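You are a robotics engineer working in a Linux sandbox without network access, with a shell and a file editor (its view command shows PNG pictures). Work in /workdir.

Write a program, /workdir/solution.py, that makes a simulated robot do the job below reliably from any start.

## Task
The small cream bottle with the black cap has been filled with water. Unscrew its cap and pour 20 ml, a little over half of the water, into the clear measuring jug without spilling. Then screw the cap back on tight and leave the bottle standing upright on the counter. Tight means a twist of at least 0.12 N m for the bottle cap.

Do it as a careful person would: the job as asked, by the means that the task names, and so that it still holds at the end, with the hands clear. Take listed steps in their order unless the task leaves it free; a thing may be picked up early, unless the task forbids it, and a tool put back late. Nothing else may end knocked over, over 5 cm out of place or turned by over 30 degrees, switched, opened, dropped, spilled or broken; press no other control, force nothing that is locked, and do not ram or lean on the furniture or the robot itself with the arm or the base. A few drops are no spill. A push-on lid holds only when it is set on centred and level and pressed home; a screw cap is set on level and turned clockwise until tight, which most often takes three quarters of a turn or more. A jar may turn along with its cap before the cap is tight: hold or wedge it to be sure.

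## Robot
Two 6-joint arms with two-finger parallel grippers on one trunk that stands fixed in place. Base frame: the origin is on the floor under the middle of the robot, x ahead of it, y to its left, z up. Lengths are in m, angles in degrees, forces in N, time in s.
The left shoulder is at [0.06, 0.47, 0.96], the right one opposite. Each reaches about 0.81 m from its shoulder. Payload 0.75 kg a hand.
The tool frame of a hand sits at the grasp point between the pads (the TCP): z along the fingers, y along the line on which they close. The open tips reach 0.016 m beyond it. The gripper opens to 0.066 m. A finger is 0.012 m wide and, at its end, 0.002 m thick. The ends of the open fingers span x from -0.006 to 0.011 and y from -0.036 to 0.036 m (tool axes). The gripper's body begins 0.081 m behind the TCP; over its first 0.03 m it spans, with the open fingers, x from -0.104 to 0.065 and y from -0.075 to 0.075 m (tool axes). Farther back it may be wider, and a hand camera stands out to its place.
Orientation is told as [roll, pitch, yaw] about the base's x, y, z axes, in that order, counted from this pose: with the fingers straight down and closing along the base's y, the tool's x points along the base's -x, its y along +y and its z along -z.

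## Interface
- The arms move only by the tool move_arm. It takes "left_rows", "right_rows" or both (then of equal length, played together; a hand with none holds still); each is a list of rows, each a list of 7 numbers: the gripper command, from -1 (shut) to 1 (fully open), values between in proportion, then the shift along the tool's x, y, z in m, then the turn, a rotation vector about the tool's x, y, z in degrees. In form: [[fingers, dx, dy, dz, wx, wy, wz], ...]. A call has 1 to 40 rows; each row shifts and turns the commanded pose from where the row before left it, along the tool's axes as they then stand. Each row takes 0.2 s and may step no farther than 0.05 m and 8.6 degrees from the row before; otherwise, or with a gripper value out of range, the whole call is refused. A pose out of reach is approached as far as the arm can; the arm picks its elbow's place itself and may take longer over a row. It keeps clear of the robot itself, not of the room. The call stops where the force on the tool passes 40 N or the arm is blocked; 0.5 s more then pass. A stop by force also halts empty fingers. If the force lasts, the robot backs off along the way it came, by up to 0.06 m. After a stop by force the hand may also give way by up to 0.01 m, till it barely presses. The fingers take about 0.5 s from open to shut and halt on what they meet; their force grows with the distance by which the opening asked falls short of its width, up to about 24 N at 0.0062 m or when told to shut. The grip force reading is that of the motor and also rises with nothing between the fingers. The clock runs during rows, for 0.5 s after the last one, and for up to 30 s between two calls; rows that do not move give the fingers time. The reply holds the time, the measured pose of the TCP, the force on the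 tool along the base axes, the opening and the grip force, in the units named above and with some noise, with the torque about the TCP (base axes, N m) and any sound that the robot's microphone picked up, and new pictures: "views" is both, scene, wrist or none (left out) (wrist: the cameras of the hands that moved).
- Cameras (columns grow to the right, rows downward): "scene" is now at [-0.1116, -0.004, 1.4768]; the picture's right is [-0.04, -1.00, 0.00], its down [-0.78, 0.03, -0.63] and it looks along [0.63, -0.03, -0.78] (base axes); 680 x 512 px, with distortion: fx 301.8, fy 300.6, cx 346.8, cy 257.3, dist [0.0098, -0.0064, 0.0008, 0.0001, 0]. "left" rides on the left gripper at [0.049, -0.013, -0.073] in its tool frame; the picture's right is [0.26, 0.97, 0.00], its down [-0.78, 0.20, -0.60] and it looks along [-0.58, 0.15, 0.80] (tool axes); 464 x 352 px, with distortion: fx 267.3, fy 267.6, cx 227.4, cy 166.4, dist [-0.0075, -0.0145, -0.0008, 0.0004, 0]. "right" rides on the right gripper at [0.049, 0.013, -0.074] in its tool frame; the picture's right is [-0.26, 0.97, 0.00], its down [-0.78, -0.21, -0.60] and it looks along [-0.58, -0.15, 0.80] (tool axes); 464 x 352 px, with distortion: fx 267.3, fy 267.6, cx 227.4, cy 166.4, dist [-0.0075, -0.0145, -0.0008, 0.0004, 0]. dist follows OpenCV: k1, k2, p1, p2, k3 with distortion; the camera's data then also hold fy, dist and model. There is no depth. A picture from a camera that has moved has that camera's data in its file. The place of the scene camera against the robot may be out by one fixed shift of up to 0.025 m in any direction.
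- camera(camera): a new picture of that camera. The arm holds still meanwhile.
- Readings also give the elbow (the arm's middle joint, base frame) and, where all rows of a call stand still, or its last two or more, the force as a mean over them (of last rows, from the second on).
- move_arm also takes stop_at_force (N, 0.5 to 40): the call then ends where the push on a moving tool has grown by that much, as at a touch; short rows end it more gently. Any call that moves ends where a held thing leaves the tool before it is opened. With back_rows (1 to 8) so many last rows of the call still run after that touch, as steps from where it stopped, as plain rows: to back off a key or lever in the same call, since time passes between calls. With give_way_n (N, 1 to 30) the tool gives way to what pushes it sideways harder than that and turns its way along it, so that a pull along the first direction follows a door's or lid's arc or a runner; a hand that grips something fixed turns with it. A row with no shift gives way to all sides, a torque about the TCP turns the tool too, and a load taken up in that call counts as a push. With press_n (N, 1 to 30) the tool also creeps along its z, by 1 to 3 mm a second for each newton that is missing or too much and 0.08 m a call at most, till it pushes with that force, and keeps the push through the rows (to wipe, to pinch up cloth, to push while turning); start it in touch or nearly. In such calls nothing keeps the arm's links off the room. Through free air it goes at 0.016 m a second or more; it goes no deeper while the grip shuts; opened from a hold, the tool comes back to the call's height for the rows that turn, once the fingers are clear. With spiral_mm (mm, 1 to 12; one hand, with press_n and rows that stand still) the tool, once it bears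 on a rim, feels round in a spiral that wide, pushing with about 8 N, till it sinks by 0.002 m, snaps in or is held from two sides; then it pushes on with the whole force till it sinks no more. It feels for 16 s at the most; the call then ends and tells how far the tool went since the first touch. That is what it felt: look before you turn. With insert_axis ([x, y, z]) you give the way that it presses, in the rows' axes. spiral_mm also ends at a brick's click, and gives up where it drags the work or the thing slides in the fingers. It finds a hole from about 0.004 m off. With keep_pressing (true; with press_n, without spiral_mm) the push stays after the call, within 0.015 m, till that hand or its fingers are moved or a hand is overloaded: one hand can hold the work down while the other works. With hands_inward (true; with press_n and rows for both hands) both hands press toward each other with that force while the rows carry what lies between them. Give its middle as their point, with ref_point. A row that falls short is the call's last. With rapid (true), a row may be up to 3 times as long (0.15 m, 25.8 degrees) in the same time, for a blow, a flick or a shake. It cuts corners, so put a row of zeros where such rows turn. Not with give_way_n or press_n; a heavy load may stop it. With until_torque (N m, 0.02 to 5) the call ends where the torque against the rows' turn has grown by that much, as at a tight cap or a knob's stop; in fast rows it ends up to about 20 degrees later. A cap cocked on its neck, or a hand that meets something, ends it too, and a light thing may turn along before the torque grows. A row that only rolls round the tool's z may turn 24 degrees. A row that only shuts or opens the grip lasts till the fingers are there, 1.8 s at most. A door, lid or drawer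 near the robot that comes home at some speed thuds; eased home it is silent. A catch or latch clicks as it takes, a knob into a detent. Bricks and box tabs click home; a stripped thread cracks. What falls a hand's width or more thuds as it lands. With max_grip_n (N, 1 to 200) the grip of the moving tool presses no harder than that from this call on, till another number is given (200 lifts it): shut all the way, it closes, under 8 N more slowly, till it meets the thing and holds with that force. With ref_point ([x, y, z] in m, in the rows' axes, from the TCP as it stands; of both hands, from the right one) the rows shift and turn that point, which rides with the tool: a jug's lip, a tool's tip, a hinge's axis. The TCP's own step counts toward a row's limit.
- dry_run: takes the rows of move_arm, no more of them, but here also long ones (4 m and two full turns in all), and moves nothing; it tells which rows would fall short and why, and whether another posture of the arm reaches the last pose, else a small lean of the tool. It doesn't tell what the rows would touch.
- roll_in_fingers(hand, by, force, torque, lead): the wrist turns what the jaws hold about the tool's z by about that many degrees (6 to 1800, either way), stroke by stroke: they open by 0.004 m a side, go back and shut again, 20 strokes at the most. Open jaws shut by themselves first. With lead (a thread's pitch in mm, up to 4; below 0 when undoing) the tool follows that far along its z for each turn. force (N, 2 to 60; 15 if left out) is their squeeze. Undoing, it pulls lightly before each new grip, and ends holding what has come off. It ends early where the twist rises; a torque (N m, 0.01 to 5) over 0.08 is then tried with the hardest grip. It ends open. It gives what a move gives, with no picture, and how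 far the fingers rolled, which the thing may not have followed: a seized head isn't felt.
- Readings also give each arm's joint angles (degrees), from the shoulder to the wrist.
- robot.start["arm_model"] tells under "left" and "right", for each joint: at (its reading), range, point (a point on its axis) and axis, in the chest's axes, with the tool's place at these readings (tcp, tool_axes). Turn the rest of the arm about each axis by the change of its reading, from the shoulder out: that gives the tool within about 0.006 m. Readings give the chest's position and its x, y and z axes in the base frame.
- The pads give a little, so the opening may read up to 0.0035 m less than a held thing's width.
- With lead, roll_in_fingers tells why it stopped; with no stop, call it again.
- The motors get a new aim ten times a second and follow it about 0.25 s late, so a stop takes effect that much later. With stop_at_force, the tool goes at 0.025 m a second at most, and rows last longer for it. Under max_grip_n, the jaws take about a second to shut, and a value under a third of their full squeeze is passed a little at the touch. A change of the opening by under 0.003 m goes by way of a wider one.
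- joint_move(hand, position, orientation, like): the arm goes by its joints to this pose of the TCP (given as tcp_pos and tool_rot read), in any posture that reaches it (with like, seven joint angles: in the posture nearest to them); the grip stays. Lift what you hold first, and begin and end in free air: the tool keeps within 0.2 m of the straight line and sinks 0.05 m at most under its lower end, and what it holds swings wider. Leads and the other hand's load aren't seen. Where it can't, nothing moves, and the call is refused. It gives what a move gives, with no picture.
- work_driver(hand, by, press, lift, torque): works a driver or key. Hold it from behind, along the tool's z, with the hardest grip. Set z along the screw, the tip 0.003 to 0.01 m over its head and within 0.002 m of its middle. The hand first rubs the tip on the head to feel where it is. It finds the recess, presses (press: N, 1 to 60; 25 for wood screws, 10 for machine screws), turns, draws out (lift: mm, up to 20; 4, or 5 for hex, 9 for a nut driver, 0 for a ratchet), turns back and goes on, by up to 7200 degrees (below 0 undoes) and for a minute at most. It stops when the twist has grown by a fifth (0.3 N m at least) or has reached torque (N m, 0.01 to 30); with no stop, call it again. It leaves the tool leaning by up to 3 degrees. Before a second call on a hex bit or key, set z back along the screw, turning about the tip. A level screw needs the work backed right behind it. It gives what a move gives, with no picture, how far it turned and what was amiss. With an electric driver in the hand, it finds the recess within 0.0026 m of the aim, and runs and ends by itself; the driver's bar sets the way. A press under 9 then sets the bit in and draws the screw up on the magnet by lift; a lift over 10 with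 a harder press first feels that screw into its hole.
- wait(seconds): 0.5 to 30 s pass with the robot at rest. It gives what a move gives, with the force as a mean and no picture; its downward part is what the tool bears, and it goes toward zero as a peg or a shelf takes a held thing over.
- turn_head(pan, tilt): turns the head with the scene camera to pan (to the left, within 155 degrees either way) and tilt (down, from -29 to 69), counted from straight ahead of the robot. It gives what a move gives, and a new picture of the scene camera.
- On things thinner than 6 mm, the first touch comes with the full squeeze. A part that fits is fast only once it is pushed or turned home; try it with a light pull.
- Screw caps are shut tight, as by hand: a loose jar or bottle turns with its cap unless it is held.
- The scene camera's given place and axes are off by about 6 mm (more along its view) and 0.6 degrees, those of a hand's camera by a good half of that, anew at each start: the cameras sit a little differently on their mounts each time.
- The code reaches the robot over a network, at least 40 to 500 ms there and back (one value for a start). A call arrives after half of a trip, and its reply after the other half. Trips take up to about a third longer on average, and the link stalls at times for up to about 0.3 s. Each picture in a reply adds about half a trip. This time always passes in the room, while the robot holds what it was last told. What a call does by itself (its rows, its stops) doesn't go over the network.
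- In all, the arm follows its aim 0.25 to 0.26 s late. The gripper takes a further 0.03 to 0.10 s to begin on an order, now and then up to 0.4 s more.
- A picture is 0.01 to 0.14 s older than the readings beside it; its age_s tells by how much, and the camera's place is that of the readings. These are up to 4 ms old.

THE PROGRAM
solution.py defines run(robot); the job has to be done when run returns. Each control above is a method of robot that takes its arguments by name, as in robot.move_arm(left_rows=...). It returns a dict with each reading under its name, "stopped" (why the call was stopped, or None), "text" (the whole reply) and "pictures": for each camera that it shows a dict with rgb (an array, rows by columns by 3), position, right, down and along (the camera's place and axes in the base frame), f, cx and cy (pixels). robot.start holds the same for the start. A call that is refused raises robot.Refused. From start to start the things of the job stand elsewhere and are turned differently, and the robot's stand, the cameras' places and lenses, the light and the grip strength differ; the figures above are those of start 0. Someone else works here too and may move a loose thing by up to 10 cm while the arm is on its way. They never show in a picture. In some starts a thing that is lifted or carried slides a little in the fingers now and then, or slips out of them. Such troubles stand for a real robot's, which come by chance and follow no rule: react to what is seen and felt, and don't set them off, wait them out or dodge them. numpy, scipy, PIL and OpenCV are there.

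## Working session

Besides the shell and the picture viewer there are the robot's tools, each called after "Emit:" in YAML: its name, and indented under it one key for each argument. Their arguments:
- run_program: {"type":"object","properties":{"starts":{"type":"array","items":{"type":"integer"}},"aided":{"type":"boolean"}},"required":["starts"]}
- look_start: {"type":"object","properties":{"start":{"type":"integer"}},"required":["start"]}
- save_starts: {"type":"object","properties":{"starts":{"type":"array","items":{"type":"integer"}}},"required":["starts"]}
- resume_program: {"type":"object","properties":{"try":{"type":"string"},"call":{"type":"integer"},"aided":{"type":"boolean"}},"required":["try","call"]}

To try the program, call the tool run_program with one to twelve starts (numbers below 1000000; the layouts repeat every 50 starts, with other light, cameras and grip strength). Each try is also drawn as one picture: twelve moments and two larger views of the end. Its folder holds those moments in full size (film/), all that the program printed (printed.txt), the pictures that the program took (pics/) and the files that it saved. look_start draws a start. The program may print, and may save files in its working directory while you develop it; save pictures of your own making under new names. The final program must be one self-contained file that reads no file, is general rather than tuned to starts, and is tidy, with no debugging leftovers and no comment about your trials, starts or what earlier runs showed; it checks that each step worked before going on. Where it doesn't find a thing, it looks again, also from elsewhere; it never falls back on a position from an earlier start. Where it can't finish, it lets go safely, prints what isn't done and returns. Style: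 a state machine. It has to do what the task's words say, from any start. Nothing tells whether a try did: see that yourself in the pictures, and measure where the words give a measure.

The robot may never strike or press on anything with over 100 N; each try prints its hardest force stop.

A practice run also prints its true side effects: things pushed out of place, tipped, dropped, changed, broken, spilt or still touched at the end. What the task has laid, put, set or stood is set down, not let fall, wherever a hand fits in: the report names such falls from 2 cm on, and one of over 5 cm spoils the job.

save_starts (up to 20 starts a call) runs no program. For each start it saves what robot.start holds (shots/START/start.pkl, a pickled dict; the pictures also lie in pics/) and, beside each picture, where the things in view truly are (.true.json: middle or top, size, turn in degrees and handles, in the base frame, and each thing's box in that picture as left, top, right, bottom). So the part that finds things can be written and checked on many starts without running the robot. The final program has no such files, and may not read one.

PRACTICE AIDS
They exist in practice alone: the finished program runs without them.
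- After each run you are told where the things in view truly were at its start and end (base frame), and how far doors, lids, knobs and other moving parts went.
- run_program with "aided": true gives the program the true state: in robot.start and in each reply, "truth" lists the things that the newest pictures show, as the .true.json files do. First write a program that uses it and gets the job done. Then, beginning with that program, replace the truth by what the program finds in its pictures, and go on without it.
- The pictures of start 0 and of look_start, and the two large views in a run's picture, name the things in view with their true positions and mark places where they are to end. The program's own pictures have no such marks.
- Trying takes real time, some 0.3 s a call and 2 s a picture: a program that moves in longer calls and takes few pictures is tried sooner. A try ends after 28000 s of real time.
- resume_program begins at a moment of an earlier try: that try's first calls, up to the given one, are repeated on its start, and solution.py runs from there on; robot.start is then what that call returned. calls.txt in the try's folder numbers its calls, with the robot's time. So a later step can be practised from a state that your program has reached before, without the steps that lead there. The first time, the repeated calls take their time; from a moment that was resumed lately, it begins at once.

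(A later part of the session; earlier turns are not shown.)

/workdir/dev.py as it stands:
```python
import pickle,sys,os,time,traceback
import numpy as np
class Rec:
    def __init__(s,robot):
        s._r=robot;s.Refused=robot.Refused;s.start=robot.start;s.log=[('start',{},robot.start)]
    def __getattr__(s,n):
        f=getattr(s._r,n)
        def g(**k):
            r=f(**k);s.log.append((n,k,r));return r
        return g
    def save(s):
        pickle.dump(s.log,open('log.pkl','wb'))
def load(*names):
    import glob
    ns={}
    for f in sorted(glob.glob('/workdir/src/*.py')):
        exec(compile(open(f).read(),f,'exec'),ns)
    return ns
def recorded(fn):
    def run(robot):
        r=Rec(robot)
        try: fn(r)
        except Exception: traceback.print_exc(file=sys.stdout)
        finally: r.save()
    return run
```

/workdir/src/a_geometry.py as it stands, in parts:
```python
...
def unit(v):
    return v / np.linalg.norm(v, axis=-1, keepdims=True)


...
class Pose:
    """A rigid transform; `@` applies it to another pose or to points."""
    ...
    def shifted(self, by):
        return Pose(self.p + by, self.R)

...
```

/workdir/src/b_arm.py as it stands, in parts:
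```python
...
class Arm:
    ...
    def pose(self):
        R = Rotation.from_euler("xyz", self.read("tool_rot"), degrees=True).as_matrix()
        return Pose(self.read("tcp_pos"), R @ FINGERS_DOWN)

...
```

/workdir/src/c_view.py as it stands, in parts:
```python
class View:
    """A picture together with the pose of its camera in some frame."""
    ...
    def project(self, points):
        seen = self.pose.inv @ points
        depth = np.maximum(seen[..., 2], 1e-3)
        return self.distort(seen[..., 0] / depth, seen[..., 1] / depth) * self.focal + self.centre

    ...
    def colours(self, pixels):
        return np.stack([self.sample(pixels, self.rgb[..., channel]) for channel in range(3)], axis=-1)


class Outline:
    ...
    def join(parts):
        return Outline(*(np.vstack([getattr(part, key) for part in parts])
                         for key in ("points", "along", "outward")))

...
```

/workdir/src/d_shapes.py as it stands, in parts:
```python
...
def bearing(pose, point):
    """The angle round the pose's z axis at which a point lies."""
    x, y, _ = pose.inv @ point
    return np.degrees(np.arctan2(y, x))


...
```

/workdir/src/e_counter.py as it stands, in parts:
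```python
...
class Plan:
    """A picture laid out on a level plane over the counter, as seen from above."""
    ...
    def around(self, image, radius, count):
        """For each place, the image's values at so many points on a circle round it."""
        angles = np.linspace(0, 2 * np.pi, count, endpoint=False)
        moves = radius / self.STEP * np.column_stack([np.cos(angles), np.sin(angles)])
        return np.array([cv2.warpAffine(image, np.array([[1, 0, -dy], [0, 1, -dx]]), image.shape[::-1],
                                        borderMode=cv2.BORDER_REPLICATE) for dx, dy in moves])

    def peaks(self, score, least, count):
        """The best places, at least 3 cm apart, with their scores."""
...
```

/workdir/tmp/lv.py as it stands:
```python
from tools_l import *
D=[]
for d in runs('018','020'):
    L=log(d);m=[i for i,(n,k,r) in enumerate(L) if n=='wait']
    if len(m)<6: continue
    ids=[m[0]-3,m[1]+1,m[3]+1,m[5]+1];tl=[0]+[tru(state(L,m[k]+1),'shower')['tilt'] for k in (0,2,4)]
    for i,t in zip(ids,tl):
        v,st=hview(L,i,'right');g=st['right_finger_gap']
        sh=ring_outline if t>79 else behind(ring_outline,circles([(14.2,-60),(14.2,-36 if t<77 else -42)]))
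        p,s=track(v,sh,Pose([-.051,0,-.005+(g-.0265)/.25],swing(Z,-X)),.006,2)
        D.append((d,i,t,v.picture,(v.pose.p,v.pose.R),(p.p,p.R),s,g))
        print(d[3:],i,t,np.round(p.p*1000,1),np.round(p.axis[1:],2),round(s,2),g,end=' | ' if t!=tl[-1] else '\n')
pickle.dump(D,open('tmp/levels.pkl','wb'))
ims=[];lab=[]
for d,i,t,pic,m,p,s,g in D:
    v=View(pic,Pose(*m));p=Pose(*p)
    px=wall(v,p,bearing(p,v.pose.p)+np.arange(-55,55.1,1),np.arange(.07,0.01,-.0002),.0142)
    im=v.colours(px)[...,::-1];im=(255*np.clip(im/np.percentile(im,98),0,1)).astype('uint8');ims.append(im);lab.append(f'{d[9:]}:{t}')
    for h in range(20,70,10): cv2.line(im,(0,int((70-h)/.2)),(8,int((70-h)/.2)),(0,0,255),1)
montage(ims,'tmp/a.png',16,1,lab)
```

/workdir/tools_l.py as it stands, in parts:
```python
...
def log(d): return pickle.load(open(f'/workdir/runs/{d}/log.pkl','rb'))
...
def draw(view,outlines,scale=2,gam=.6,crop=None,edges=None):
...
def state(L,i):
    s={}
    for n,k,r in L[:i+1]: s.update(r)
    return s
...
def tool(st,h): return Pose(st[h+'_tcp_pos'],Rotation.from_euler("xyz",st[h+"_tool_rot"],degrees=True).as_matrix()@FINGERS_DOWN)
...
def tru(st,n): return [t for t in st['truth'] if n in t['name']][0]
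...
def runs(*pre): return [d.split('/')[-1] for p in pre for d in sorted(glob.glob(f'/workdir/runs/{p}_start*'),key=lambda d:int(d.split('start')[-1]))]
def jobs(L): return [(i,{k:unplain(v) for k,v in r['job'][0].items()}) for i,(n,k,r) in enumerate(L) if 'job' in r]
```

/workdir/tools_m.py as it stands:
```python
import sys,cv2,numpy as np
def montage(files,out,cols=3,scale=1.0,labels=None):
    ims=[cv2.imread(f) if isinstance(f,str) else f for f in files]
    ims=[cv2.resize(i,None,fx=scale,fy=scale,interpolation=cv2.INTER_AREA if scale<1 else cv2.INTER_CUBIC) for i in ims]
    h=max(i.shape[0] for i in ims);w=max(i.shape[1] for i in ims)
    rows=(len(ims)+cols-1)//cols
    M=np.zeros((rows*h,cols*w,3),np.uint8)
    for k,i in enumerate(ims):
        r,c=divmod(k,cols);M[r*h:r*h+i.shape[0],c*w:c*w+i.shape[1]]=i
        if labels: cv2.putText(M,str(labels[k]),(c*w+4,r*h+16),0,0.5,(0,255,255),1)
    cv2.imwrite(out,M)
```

View /workdir/tmp/a.png

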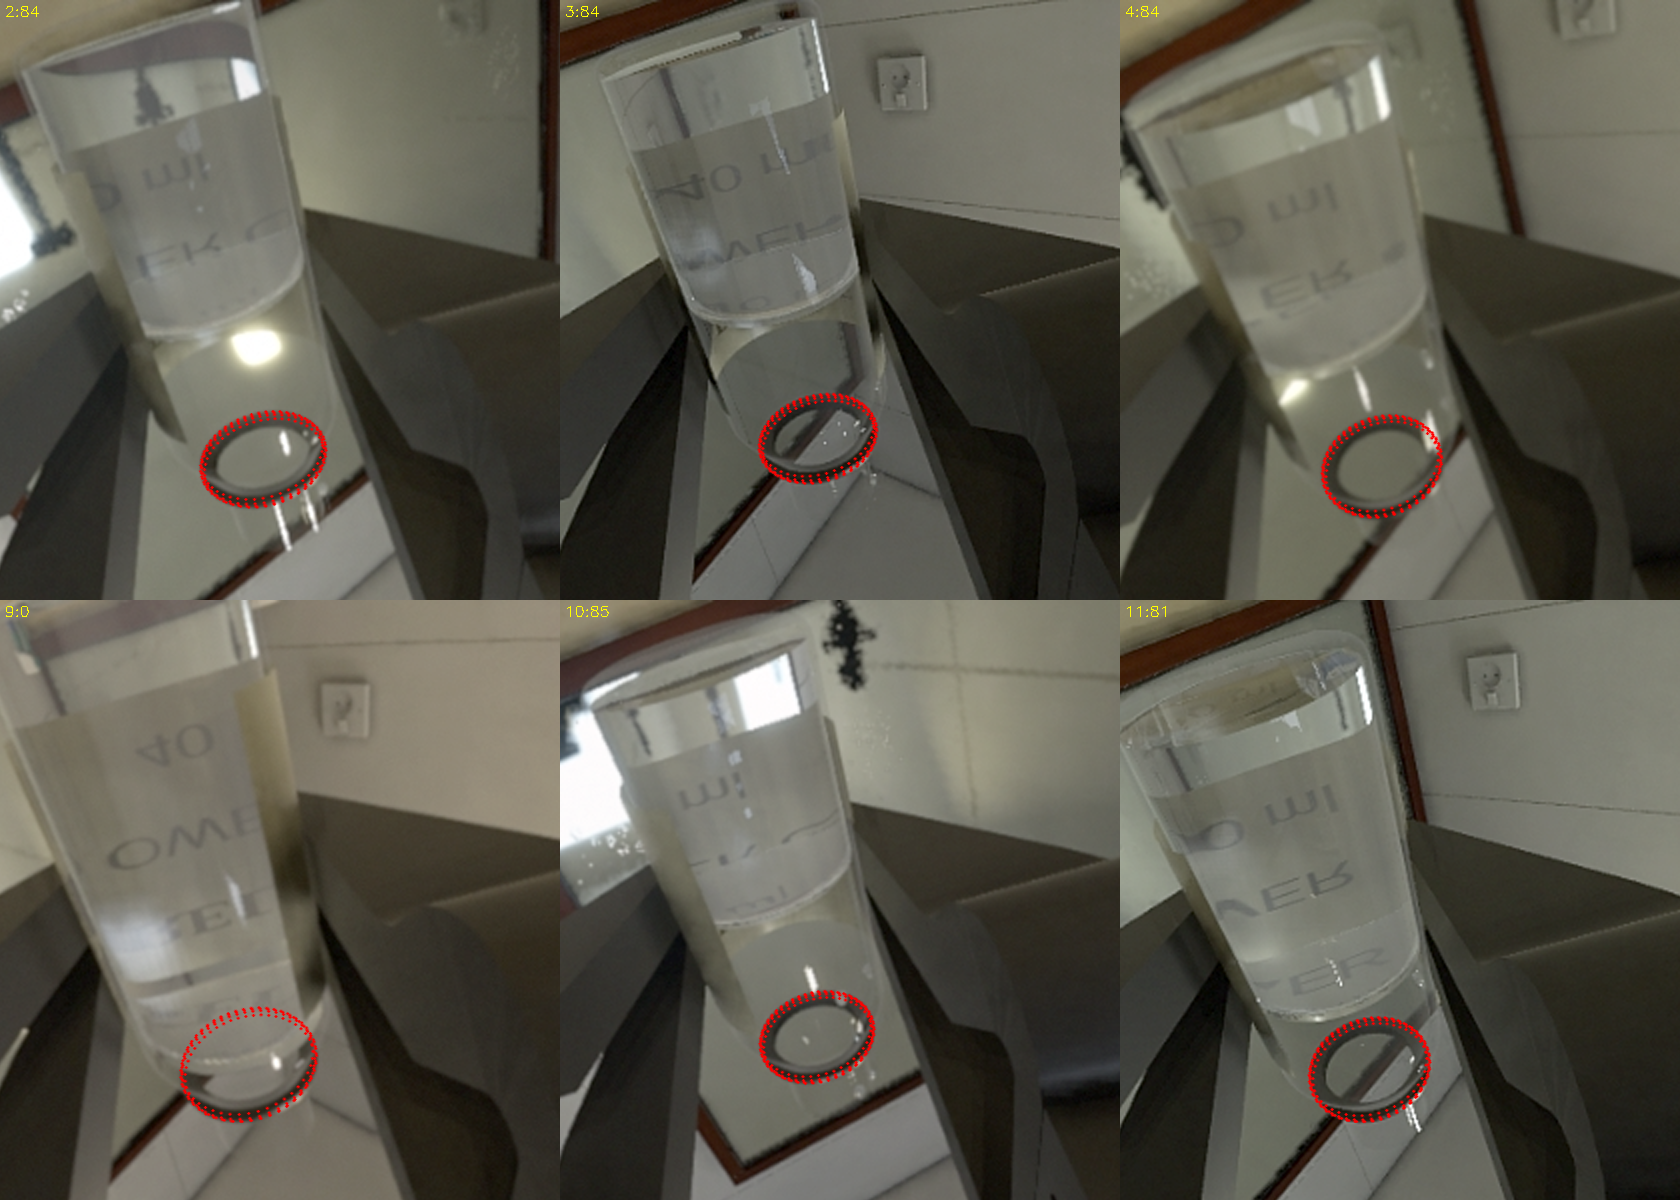

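```bash
cd /workdir && cat > tmp/lv2.py <<'EOF'
from tools_l import *
from scipy.ndimage import gaussian_filter1d
D=pickle.load(open('tmp/levels.pkl','rb'))
BORE=.0142
heights=np.arange(.0635,.013,-.0002)
slopes=np.arange(-.16,.161,.02)
def feats(view,pose,wide):
    angles=np.radians(np.linspace(-wide,wide,25))
    facing=np.radians(bearing(pose,view.pose.p))
    a,h=np.meshgrid(angles,np.arange(.0675,.009,-.0002)[:len(heights)+40])
    h=h+slopes[:,None,None]*BORE*np.sin(a);a=a+0*h
    pts=np.stack([BORE*np.cos(a+facing),BORE*np.sin(a+facing),h-BOTTLE_HEIGHT],-1)
    im=np.log(view.colours(view.project(pose@pts))+10)
    light=im.mean(-1);blue=im[...,2]-im[...,:2].mean(-1)
    g=lambda x,s,o:gaussian_filter1d(x,s,axis=1,order=o)[:,20:-20]
    return [g(light,2,1)*5,g(blue,4,1)*10,np.roll(-g(light,2.5,2)*12,-3,1),g(light,4,1)*10]
T=[61.8,51,39.4,27,60,43.8,32.4,21.2,58.2,57.4,48.2,38.4,61.8,48.2,37.4,25.4,59.8,51.4,37.5,28.4,60.4,39,26.8,17.2,61.2,59.6,46,37.6,61,37.4,24,15.8,61.2,60,52.6,39.8,59,29.2,15,None,60.4,50.2,34,27.2,60.6,44.4,34.2,22.8,59.8,52,41.8,29.6,59.8,43.6,26.8,16.8]
for wide in (40,48):
 F=[feats(View(pic,Pose(*m)),Pose(*p),wide) for (d,i,t,pic,m,p,s,g) in D]
 for w in [(1,0,0,0),(1,1,0,0),(1,2,0,0),(1,0,1,0),(1,1,1,0),(1,2,1,0),(1,2,2,0),(0,2,2,1),(0,1,1,0),(0,1,2,.5)]:
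  for lo,hi in ((3,12),(2,8)):
   R=[]
   for (d,i,t,*_),tr,f in zip(D,T,F):
    if tr is None: continue
    b=np.sort(sum(a*x for a,x in zip(w,f)),axis=2)[...,lo:hi].mean(2).max(0);H=heights[:len(b)]
    near=np.abs(H*1000-tr)<2
    good=b[near].max();bad=b[np.abs(H*1000-tr)>3.5]
    R.append((good/max(bad.max(),.01),d[9:],t,good,H[np.abs(H*1000-tr)>3.5][bad.argmax()]*1000))
   R.sort()
   print(wide,w,lo,hi,' '.join(f'{r[1]}:{r[2]} {r[0]:.2f} {r[3]:.2f}@{r[4]:.0f} |' for r in R[:4]))
EOF
./py tmp/lv2.py
```

```text
40 (1, 0, 0, 0) 3 12 2:84 0.12 0.00@54 | 3:84 1.00 0.15@54 | 12:83 1.73 0.16@50 | 8:0 2.37 0.20@41 |
40 (1, 0, 0, 0) 2 8 2:84 -1.46 -0.02@44 | 3:84 0.84 0.07@54 | 3:0 3.14 0.06@49 | 8:0 3.32 0.17@42 |
40 (1, 1, 0, 0) 3 12 3:84 1.20 0.17@54 | 12:83 2.22 0.17@50 | 2:84 2.43 0.07@54 | 12:87 3.05 0.27@50 |
40 (1, 1, 0, 0) 2 8 3:84 1.34 0.10@54 | 9:0 3.14 0.03@52 | 2:84 3.23 0.04@52 | 5:80 3.89 0.08@13 |
40 (1, 2, 0, 0) 3 12 3:84 1.86 0.21@54 | 12:83 2.91 0.19@49 | 5:80 3.00 0.13@13 | 14:0 3.15 0.26@46 |
40 (1, 2, 0, 0) 2 8 3:84 1.90 0.14@54 | 4:84 2.32 0.04@33 | 5:80 2.52 0.09@13 | 9:0 3.52 0.04@51 |
40 (1, 0, 1, 0) 3 12 9:0 1.53 0.08@40 | 2:84 1.88 0.07@44 | 8:0 2.04 0.27@41 | 8:90 2.11 0.26@22 |
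40 (1, 0, 1, 0) 2 8 2:84 1.26 0.03@44 | 9:0 1.98 0.04@40 | 8:90 2.61 0.23@22 | 3:84 2.87 0.22@54 |
40 (1, 1, 1, 0) 3 12 9:0 2.34 0.08@40 | 3:84 2.72 0.33@54 | 8:90 2.97 0.34@22 | 12:83 2.98 0.19@48 |
40 (1, 1, 1, 0) 2 8 3:84 2.73 0.20@54 | 9:0 3.37 0.06@51 | 4:84 3.61 0.06@43 | 5:80 3.81 0.12@13 |
40 (1, 2, 1, 0) 3 12 5:80 2.67 0.20@13 | 3:84 3.02 0.34@54 | 3:0 3.11 0.15@25 | 14:0 3.27 0.38@46 |
40 (1, 2, 1, 0) 2 8 3:84 2.55 0.18@54 | 4:84 3.13 0.06@33 | 5:80 3.13 0.13@13 | 3:0 3.69 0.10@35 |
40 (1, 2, 2, 0) 3 12 5:80 2.70 0.27@13 | 9:0 2.73 0.14@44 | 8:90 2.99 0.52@22 | 3:0 3.11 0.21@25 |
40 (1, 2, 2, 0) 2 8 5:80 2.65 0.15@13 | 4:84 2.83 0.06@43 | 3:0 3.32 0.14@35 | 9:0 4.01 0.12@51 |
40 (0, 2, 2, 1) 3 12 3:84 1.81 0.46@53 | 5:80 2.26 0.32@13 | 12:83 2.38 0.40@48 | 2:84 2.70 0.18@54 |
40 (0, 2, 2, 1) 2 8 3:84 1.91 0.25@53 | 2:84 2.39 0.10@44 | 4:84 2.66 0.09@43 | 5:80 3.18 0.23@13 |
40 (0, 1, 1, 0) 3 12 14:0 1.54 0.11@46 | 9:0 2.15 0.06@37 | 11:0 2.32 0.08@46 | 5:80 2.33 0.09@13 |
40 (0, 1, 1, 0) 2 8 5:80 2.19 0.06@13 | 9:0 2.44 0.05@37 | 14:0 2.47 0.10@46 | 12:0 2.79 0.06@26 |
40 (0, 1, 2, 0.5) 3 12 9:0 2.42 0.11@44 | 8:90 2.55 0.37@22 | 8:0 2.55 0.34@41 | 12:83 2.71 0.28@48 |
40 (0, 1, 2, 0.5) 2 8 4:84 2.55 0.05@42 | 9:0 3.38 0.09@51 | 2:84 3.51 0.11@44 | 5:80 3.73 0.16@13 |
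48 (1, 0, 0, 0) 3 12 2:84 1.28 0.02@45 | 12:83 1.91 0.15@50 | 3:84 2.41 0.19@54 | 5:80 2.55 0.08@63 |
48 (1, 0, 0, 0) 2 8 4:84 -2.23 -0.02@48 | 2:84 -1.20 -0.02@49 | 6:85 2.47 0.02@31 | 3:0 3.38 0.06@50 |
48 (1, 1, 0, 0) 3 12 9:0 2.17 0.05@63 | 3:84 2.39 0.20@54 | 12:83 2.44 0.16@50 | 5:80 2.54 0.09@63 |
48 (1, 1, 0, 0) 2 8 4:84 -2.65 -0.03@49 | 5:80 2.22 0.06@13 | 3:84 3.12 0.13@54 | 9:0 3.13 0.03@52 |
48 (1, 2, 0, 0) 3 12 9:0 1.74 0.04@63 | 5:80 2.07 0.11@13 | 3:84 2.76 0.22@54 | 4:84 2.79 0.07@48 |
48 (1, 2, 0, 0) 2 8 4:84 -1.87 -0.03@33 | 9:0 0.93 0.01@51 | 5:80 1.71 0.06@13 | 3:84 3.17 0.17@54 |
48 (1, 0, 1, 0) 3 12 9:0 1.75 0.07@40 | 8:0 2.61 0.25@41 | 8:90 2.65 0.28@22 | 5:80 2.74 0.11@63 |
48 (1, 0, 1, 0) 2 8 4:84 -1.37 -0.02@43 | 2:84 1.83 0.04@45 | 9:0 2.31 0.04@45 | 3:0 3.16 0.08@47 |
48 (1, 1, 1, 0) 3 12 5:80 2.18 0.13@13 | 9:0 2.35 0.08@45 | 4:84 2.98 0.07@49 | 12:83 3.80 0.20@48 |
48 (1, 1, 1, 0) 2 8 4:84 -0.84 -0.01@43 | 5:80 1.75 0.06@13 | 9:0 3.01 0.05@45 | 3:0 4.23 0.09@35 |
48 (1, 2, 1, 0) 3 12 5:80 1.70 0.14@13 | 9:0 2.77 0.09@45 | 5:75 3.29 0.17@62 | 4:84 3.57 0.10@49 |
48 (1, 2, 1, 0) 2 8 4:84 0.31 0.01@49 | 5:80 1.29 0.07@13 | 3:0 3.86 0.10@35 | 5:84 4.07 0.19@13 |
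48 (1, 2, 2, 0) 3 12 5:80 1.93 0.18@13 | 9:0 3.12 0.14@45 | 3:0 3.23 0.21@35 | 8:0 3.87 0.38@41 |
48 (1, 2, 2, 0) 2 8 5:80 1.39 0.08@13 | 4:84 2.12 0.04@32 | 3:0 3.33 0.15@35 | 9:0 4.38 0.12@45 |
48 (0, 2, 2, 1) 3 12 5:80 1.74 0.25@13 | 9:0 2.17 0.14@63 | 4:84 2.94 0.14@46 | 12:83 2.99 0.41@48 |
48 (0, 2, 2, 1) 2 8 4:84 -1.24 -0.04@43 | 5:80 1.41 0.14@13 | 2:84 3.34 0.12@47 | 5:84 3.91 0.27@13 |
48 (0, 1, 1, 0) 3 12 14:0 1.77 0.11@46 | 5:80 1.82 0.07@13 | 9:0 2.18 0.06@37 | 11:0 2.20 0.07@46 |
48 (0, 1, 1, 0) 2 8 5:80 1.59 0.03@13 | 14:0 2.54 0.10@46 | 9:0 2.73 0.05@37 | 11:0 2.85 0.05@36 |
48 (0, 1, 2, 0.5) 3 12 5:80 2.66 0.19@13 | 9:0 2.92 0.12@45 | 12:83 3.13 0.28@48 | 8:0 3.15 0.32@41 |
48 (0, 1, 2, 0.5) 2 8 4:84 1.17 0.02@43 | 9:0 4.05 0.09@45 | 2:80 4.79 0.24@39 | 5:80 4.82 0.09@15 |
```

```bash
cd /workdir && ls tmp/*.py; cat > tmp/aim.py <<'EOF'
from tools_l import *
for d in runs('018','020'):
    L=log(d);m=[i for i,(n,k,r) in enumerate(L) if n=='wait']
    if len(m)<6: continue
    J=[j for i,j in jobs(L) if i<m[0]][-1]
    i=m[2]+2;st=state(L,i);T=tool(st,'right')
    b=tru(st,'shower');jug=tru(st,'jug')
    pred=T@[-.051+.048,0,-.005]
    e=np.array(b['centre'])-pred
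    out=unit(T.axis*[1,1,0]);lat=np.cross(Z,out)
    i0=[k for k in range(m[0]) if L[k][0]=='turn_head'][-1];s0=state(L,i0);T0=tool(s0,'right')
    e0=np.array(tru(s0,'shower')['centre'])-T0@[-.003,0,-.005]
    print(d[9:],'arm err r,l,z',fmt if 0 else '',np.round(1000*np.array([e@out,e@lat,e[2]])),np.round(1000*np.array([e0@out,e0@lat,e0[2]])),'jug est',np.round(J['jug'][:2]*1000),'head',round(J['head_error']*1000),{k:v for k,v in jug.items() if k in('centre','yaw')})
EOF
./py tmp/aim.py
```

```text
tmp/cap1.py
tmp/cap2.py
tmp/f.py
tmp/fing.py
tmp/fing2.py
tmp/fing3.py
tmp/fing4.py
tmp/fing5.py
tmp/fr.py
tmp/k1.py
tmp/lv.py
tmp/lv2.py
tmp/lv3.py
tmp/s.py
tmp/v1.py
0 arm err r,l,z  [-2. 10.  3.] [-2. 10.  3.] jug est [ 307. -247.] head -16 {'centre': [0.298, -0.219, 0.872], 'yaw': 107.0}
1 arm err r,l,z  [  6. -12.  -4.] [ 6. -8. -8.] jug est [ 351. -272.] head -17 {'centre': [0.378, -0.26, 0.872], 'yaw': 55.0}
5 arm err r,l,z  [  4. -28.  -3.] [  6. -25.  -5.] jug est [ 505. -377.] head -8 {'centre': [0.509, -0.359, 0.872], 'yaw': 88.0}
8 arm err r,l,z  [-6.  8.  8.] [-7.  6.  9.] jug est [ 401. -172.] head -43 {'centre': [0.378, -0.153, 0.872], 'yaw': 144.0}
2 arm err r,l,z  [  2. -22.  -5.] [  3. -18.  -8.] jug est [ 398. -160.] head -24 {'centre': [0.398, -0.151, 0.872], 'yaw': 75.0}
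3 arm err r,l,z  [ 3. -3.  1.] [ 4. -2.  0.] jug est [365.   6.] head -15 {'centre': [0.36, -0.007, 0.872], 'yaw': 134.0}
4 arm err r,l,z  [-6.  6.  4.] [-6.  7.  4.] jug est [414. -49.] head -15 {'centre': [0.406, -0.043, 0.872], 'yaw': 109.0}
6 arm err r,l,z  [ 9. -2. -5.] [ 8. -1. -6.] jug est [424.  12.] head -8 {'centre': [0.414, 0.003, 0.872], 'yaw': 154.0}
7 arm err r,l,z  [-12. -34.  -2.] [-11. -30.  -5.] jug est [296. -39.] head -12 {'centre': [0.285, -0.038, 0.872], 'yaw': 127.0}
9 arm err r,l,z  [ 1. 12. -4.] [ 1. 16. -8.] jug est [422.   9.] head -15 {'centre': [0.44, 0.012, 0.872], 'yaw': 104.0}
10 arm err r,l,z  [ 3. -4. -0.] [ 3. -4. -0.] jug est [ 448. -261.] head -18 {'centre': [0.421, -0.288, 0.872], 'yaw': -143.0}
11 arm err r,l,z  [1. 0. 0.] [ 1. -0.  2.] jug est [366. -31.] head -18 {'centre': [0.383, -0.063, 0.872], 'yaw': -82.0}
12 arm err r,l,z  [ -2. -15.   3.] [ -2. -17.   6.] jug est [276. -95.] head -15 {'centre': [0.287, -0.108, 0.872], 'yaw': -37.0}
14 arm err r,l,z  [ 3. -2. -9.] [  3.   3. -12.] jug est [448.  35.] head -28 {'centre': [0.44, 0.013, 0.872], 'yaw': -94.0}
```

```bash
cd /workdir && cat > tmp/aim2.py <<'EOF'
from tools_l import *
def find_ring(view, expected):
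    plan = Plan(view, expected[2])
    inner, line, outer = (plan.around(plan.light, radius, 16) for radius in (0.005, 0.0103, 0.0155))
    score = np.clip(np.minimum(inner, outer) - line, -0.1, 0.15).mean(axis=0)/.15
    score[np.linalg.norm(plan.points - expected, axis=-1) > 0.07] = -9
    return plan.peaks(score,-5,2),plan
ims=[];lab=[]
for d in runs('018','020'):
    L=log(d);m=[i for i,(n,k,r) in enumerate(L) if n=='wait']
    if len(m)<6: continue
    J=[j for i,j in jobs(L) if i<m[0]][-1]
    i0=[k for k in range(m[0]) if L[k][0]=='turn_head'][-1];s0=state(L,i0);T0=tool(s0,'right')
    v=View(L[i0][2]['pictures']['scene']);v.pose=v.pose.shifted(J['head_error']*Z)
    exp=T0@[-.031,0,-.005]
    f,plan=find_ring(v,exp)
    e0=np.array(tru(s0,'shower')['centre'])-T0@[-.003,0,-.005]
    ej=np.array(tru(s0,'jug')['centre'])-J['jug']
    miss=(e0-ej)[:2];cor=(f[0][0]-exp)[:2]
    print(d[9:],np.round([x[1] for x in f],2),'miss',np.round(miss*1000),'seen',np.round(cor*1000),'left',np.round((miss-cor)*1000))
    c=v.project(exp);ims.append(draw(v,[(f[0][0][None],Pose())],4,.7,(c[0]-35,c[1]-35,70,70)));lab.append(d[9:])
montage(ims,'tmp/a.png',7,1,lab)
EOF
./py tmp/aim2.py
```

```text
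0 [1.   0.35] miss [  2. -21.] seen [ -2. -10.] left [  4. -11.]
1 [1.   0.35] miss [-18. -16.] seen [-18.   3.] left [  1. -19.]
5 [0.99 0.44] miss [  4. -43.] seen [ -7. -26.] left [ 11. -17.]
8 [1.   0.37] miss [ 14. -18.] seen [ 10. -11.] left [ 3. -7.]
2 [1.   0.43] miss [ 13. -22.] seen [-1. -5.] left [ 14. -17.]
3 [1.   0.31] miss [ 9. 15.] seen [-2. 22.] left [11. -8.]
4 [1.  0.4] miss [-2. -5.] seen [0. 3.] left [-2. -8.]
6 [1.   0.47] miss [17. 14.] seen [-2. 21.] left [19. -7.]
7 [0.37 0.33] miss [ 30. -27.] seen [ 35. -40.] left [-6. 13.]
9 [1.   0.42] miss [-29.   9.] seen [-44.  24.] left [ 15. -15.]
10 [1.   0.58] miss [31. 24.] seen [14. 18.] left [17.  6.]
11 [1.   0.37] miss [-16.  32.] seen [-8. 15.] left [-8. 17.]
12 [0.55 0.38] miss [2. 1.] seen [ 35. -22.] left [-34.  22.]
14 [1.   0.53] miss [ 8. 26.] seen [-13.  11.] left [21. 15.]
```

View /workdir/tmp/a.png

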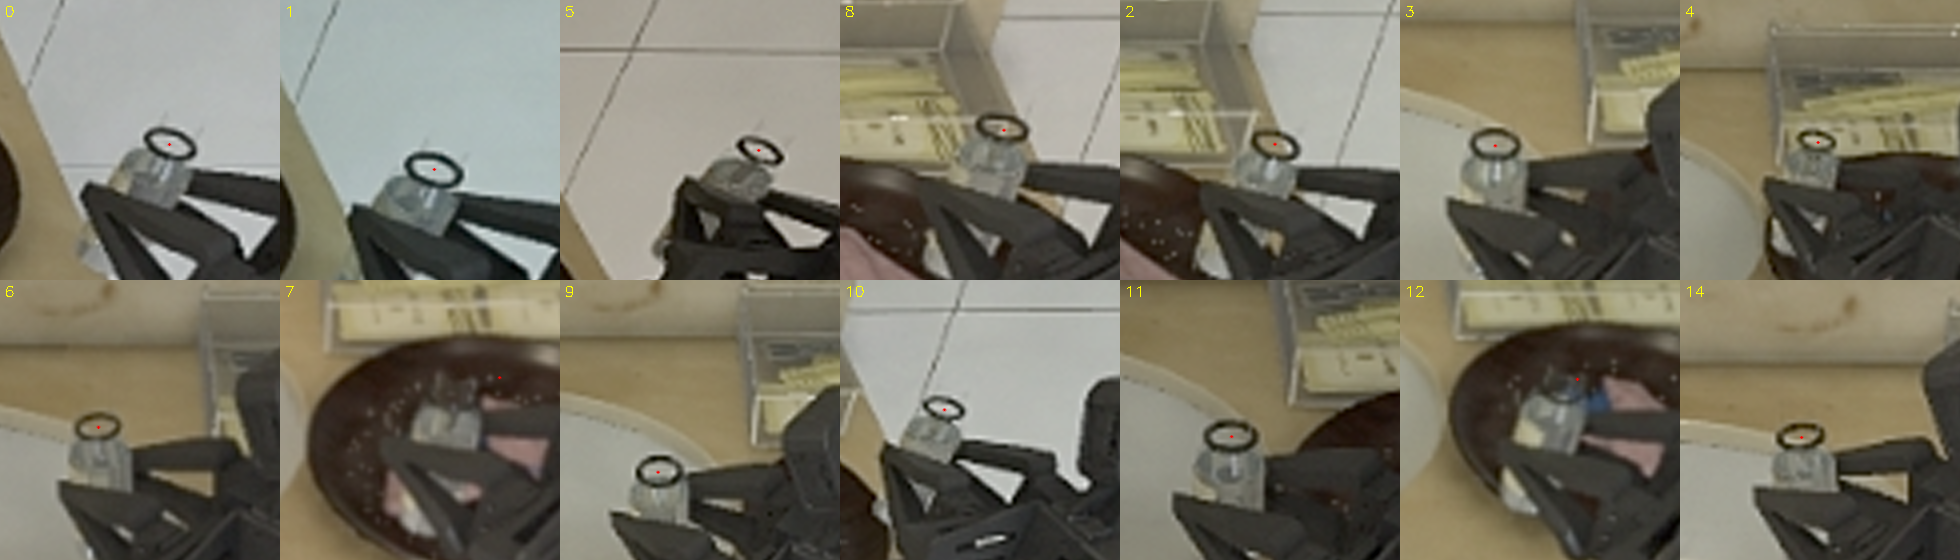

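```bash
cd /workdir && ./py tmp/lv.py | sed 's/_start//g'; grep -h "WORDS\|STOP" runs/020_start*/out.txt | cut -c1-260 | head
```

```text
0 98 0 [-51.6   0.6  -4.7] [ 0.03 -0.01] 0.55 0.026 | 0 106 79 [-52.6   0.4  -3.8] [ 0.03 -0.01] 0.71 0.0262 | 0 114 84 [-52.8   0.2  -3.6] [ 0.02 -0.  ] 0.73 0.0262 | 0 122 88 [-52.5   0.1  -3.9] [0.01 0.01] 0.67 0.0262
1 99 0 [-47.4   0.2  -3.1] [ 0.01 -0.  ] 0.74 0.0268 | 1 107 82 [-48.1  -0.1  -3.8] [ 0.   -0.05] 0.86 0.0268 | 1 115 87 [-48.2  -0.1  -3.7] [ 0.   -0.05] 0.84 0.0265 | 1 123 91 [-48.3  -0.1  -3.7] [ 0.   -0.05] 0.83 0.0265
5 139 0 [-48.1  -0.1  -5.4] [-0.01 -0.03] 0.74 0.0268 | 5 147 75 [-48.8  -0.4  -6.4] [-0.01 -0.05] 0.79 0.0265 | 5 155 80 [-49.   -0.1  -7.5] [ 0.  -0.1] 0.79 0.0265 | 5 163 84 [-48.9  -0.1  -7.5] [ 0.  -0.1] 0.83 0.0265
8 96 0 [-52.9   1.   -4.6] [ 0.04 -0.01] 0.65 0.0258 | 8 104 81 [-52.9   0.8  -4.3] [0.03 0.  ] 0.87 0.0261 | 8 112 86 [-52.7   0.7  -4.5] [0.03 0.  ] 0.86 0.0261 | 8 120 90 [-52.8   0.7  -4.4] [0.03 0.01] 0.82 0.0261
2 92 0 [-48.2   0.3  -8.5] [ 0.01 -0.04] 0.76 0.0263 | 2 100 80 [-48.4   0.5 -10.5] [ 0.02 -0.12] 0.91 0.0262 | 2 108 84 [-48.4   0.4 -10.5] [ 0.02 -0.12] 0.91 0.0262 | 2 116 88 [-48.4   0.4 -10.4] [ 0.01 -0.12] 0.89 0.0262
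3 94 0 [-50.6  -0.9  -3.5] [-0.   -0.02] 0.79 0.0273 | 3 102 84 [-50.8  -0.8  -5. ] [-0.   -0.08] 0.81 0.0272 | 3 110 89 [-51.   -0.7  -4.8] [ 0.   -0.08] 0.86 0.0272 | 3 118 93 [-50.8  -0.5  -4.9] [ 0.   -0.08] 0.84 0.0272
4 96 0 [-52.4   0.2  -5.3] [ 0.02 -0.01] 0.57 0.026 | 4 104 76 [-54.6  -0.7  -3.9] [-0.   -0.01] 0.62 0.0259 | 4 112 81 [-52.6   0.6  -4.9] [0.04 0.01] 0.82 0.0259 | 4 120 84 [-52.4   0.4  -5.9] [ 0.03 -0.  ] 0.82 0.0256
6 101 0 [-50.3   0.1  -0.5] [ 0.02 -0.  ] 0.69 0.027 | 6 109 85 [-50.8  -0.3   0. ] [0.   0.01] 0.78 0.0269 | 6 117 90 [-50.4  -0.1  -0.5] [ 0.01 -0.  ] 0.78 0.0269 | 6 125 93 [-50.5  -0.2  -0.4] [0.01 0.  ] 0.8 0.0269
7 96 0 [-45.5   0.6 -13.4] [ 0.03 -0.01] 0.64 0.025 | 7 104 75 [-50.1  -0.9 -12.8] [-0. -0.] 0.62 0.0246 | 7 112 80 [-48.1   0.1 -14.6] [ 0.02 -0.02] 0.55 0.0244 | 7 120 84 [-48.2  -0.3 -21.5] [ 0.   -0.06] 0.77 0.0236
9 91 0 [-48.3   0.2  -8.6] [ 0.02 -0.02] 0.62 0.0258 | 9 99 87 [-47.2  -0.  -10.2] [ 0.01 -0.06] 0.76 0.0257 | 9 107 92 [-47.3  -0.  -10.2] [ 0.01 -0.06] 0.77 0.0257 | 9 115 97 [-47.2  -0.  -10.2] [ 0.01 -0.06] 0.77 0.0257
10 140 0 [-51.6   0.4  -3. ] [0.01 0.  ] 0.75 0.0267 | 10 148 80 [-51.9   0.3  -3.3] [ 0.01 -0.02] 0.87 0.0265 | 10 156 85 [-51.9   0.2  -3.4] [ 0.01 -0.02] 0.84 0.0265 | 10 164 89 [-51.9   0.3  -3.4] [ 0.01 -0.02] 0.88 0.0265
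11 141 0 [-52.4   0.3  -4.3] [0.03 0.01] 0.72 0.026 | 11 149 81 [-52.    0.   -4.3] [0.01 0.02] 0.85 0.0255 | 11 157 86 [-52.1   0.   -4.2] [0.01 0.02] 0.87 0.0255 | 11 165 90 [-51.9   0.2  -4.4] [0.01 0.02] 0.9 0.0255
12 134 0 [-53.8   0.1  -4.1] [0.02 0.01] 0.66 0.0266 | 12 142 78 [-54.2  -0.1  -4.4] [ 0.01 -0.02] 0.83 0.0266 | 12 150 83 [-53.9  -0.   -5. ] [ 0.   -0.03] 0.79 0.0266 | 12 158 87 [-53.9   0.1  -5. ] [ 0.01 -0.03] 0.75 0.0266
14 98 0 [-49.6   0.1  -6.5] [0.02 0.02] 0.81 0.0258 | 14 106 82 [-46.6   0.1  -7.1] [0.01 0.01] 0.91 0.0252 | 14 114 88 [-46.7   0.1  -7. ] [0.01 0.01] 0.88 0.0252 | 14 122 92 [-46.7   0.   -6.9] [0.01 0.01] 0.89 0.0252
31 WORDS ["right hand out of reach, approached as far as the arm can: row 16 (row 16: the arm can't take that pose from this posture; short by 0.022 m and 3.0 degrees)"]
32 WORDS ["right hand out of reach, approached as far as the arm can: row 2 (row 2: the arm can't take that pose from this posture; short by 0.008 m and 2.0 degrees)"]
37 move_arm STOP stopped in row 11 (right hand): the force on the tool passed its limit at 40 N (the readings are from after the stop); the commanded pose is now the measured one
37 WORDS ['stops so far: 1, the hardest at 40 N']
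30 move_arm STOP stopped in row 10 (left hand): the held thing left the tool; the commanded pose is now the measured one
```

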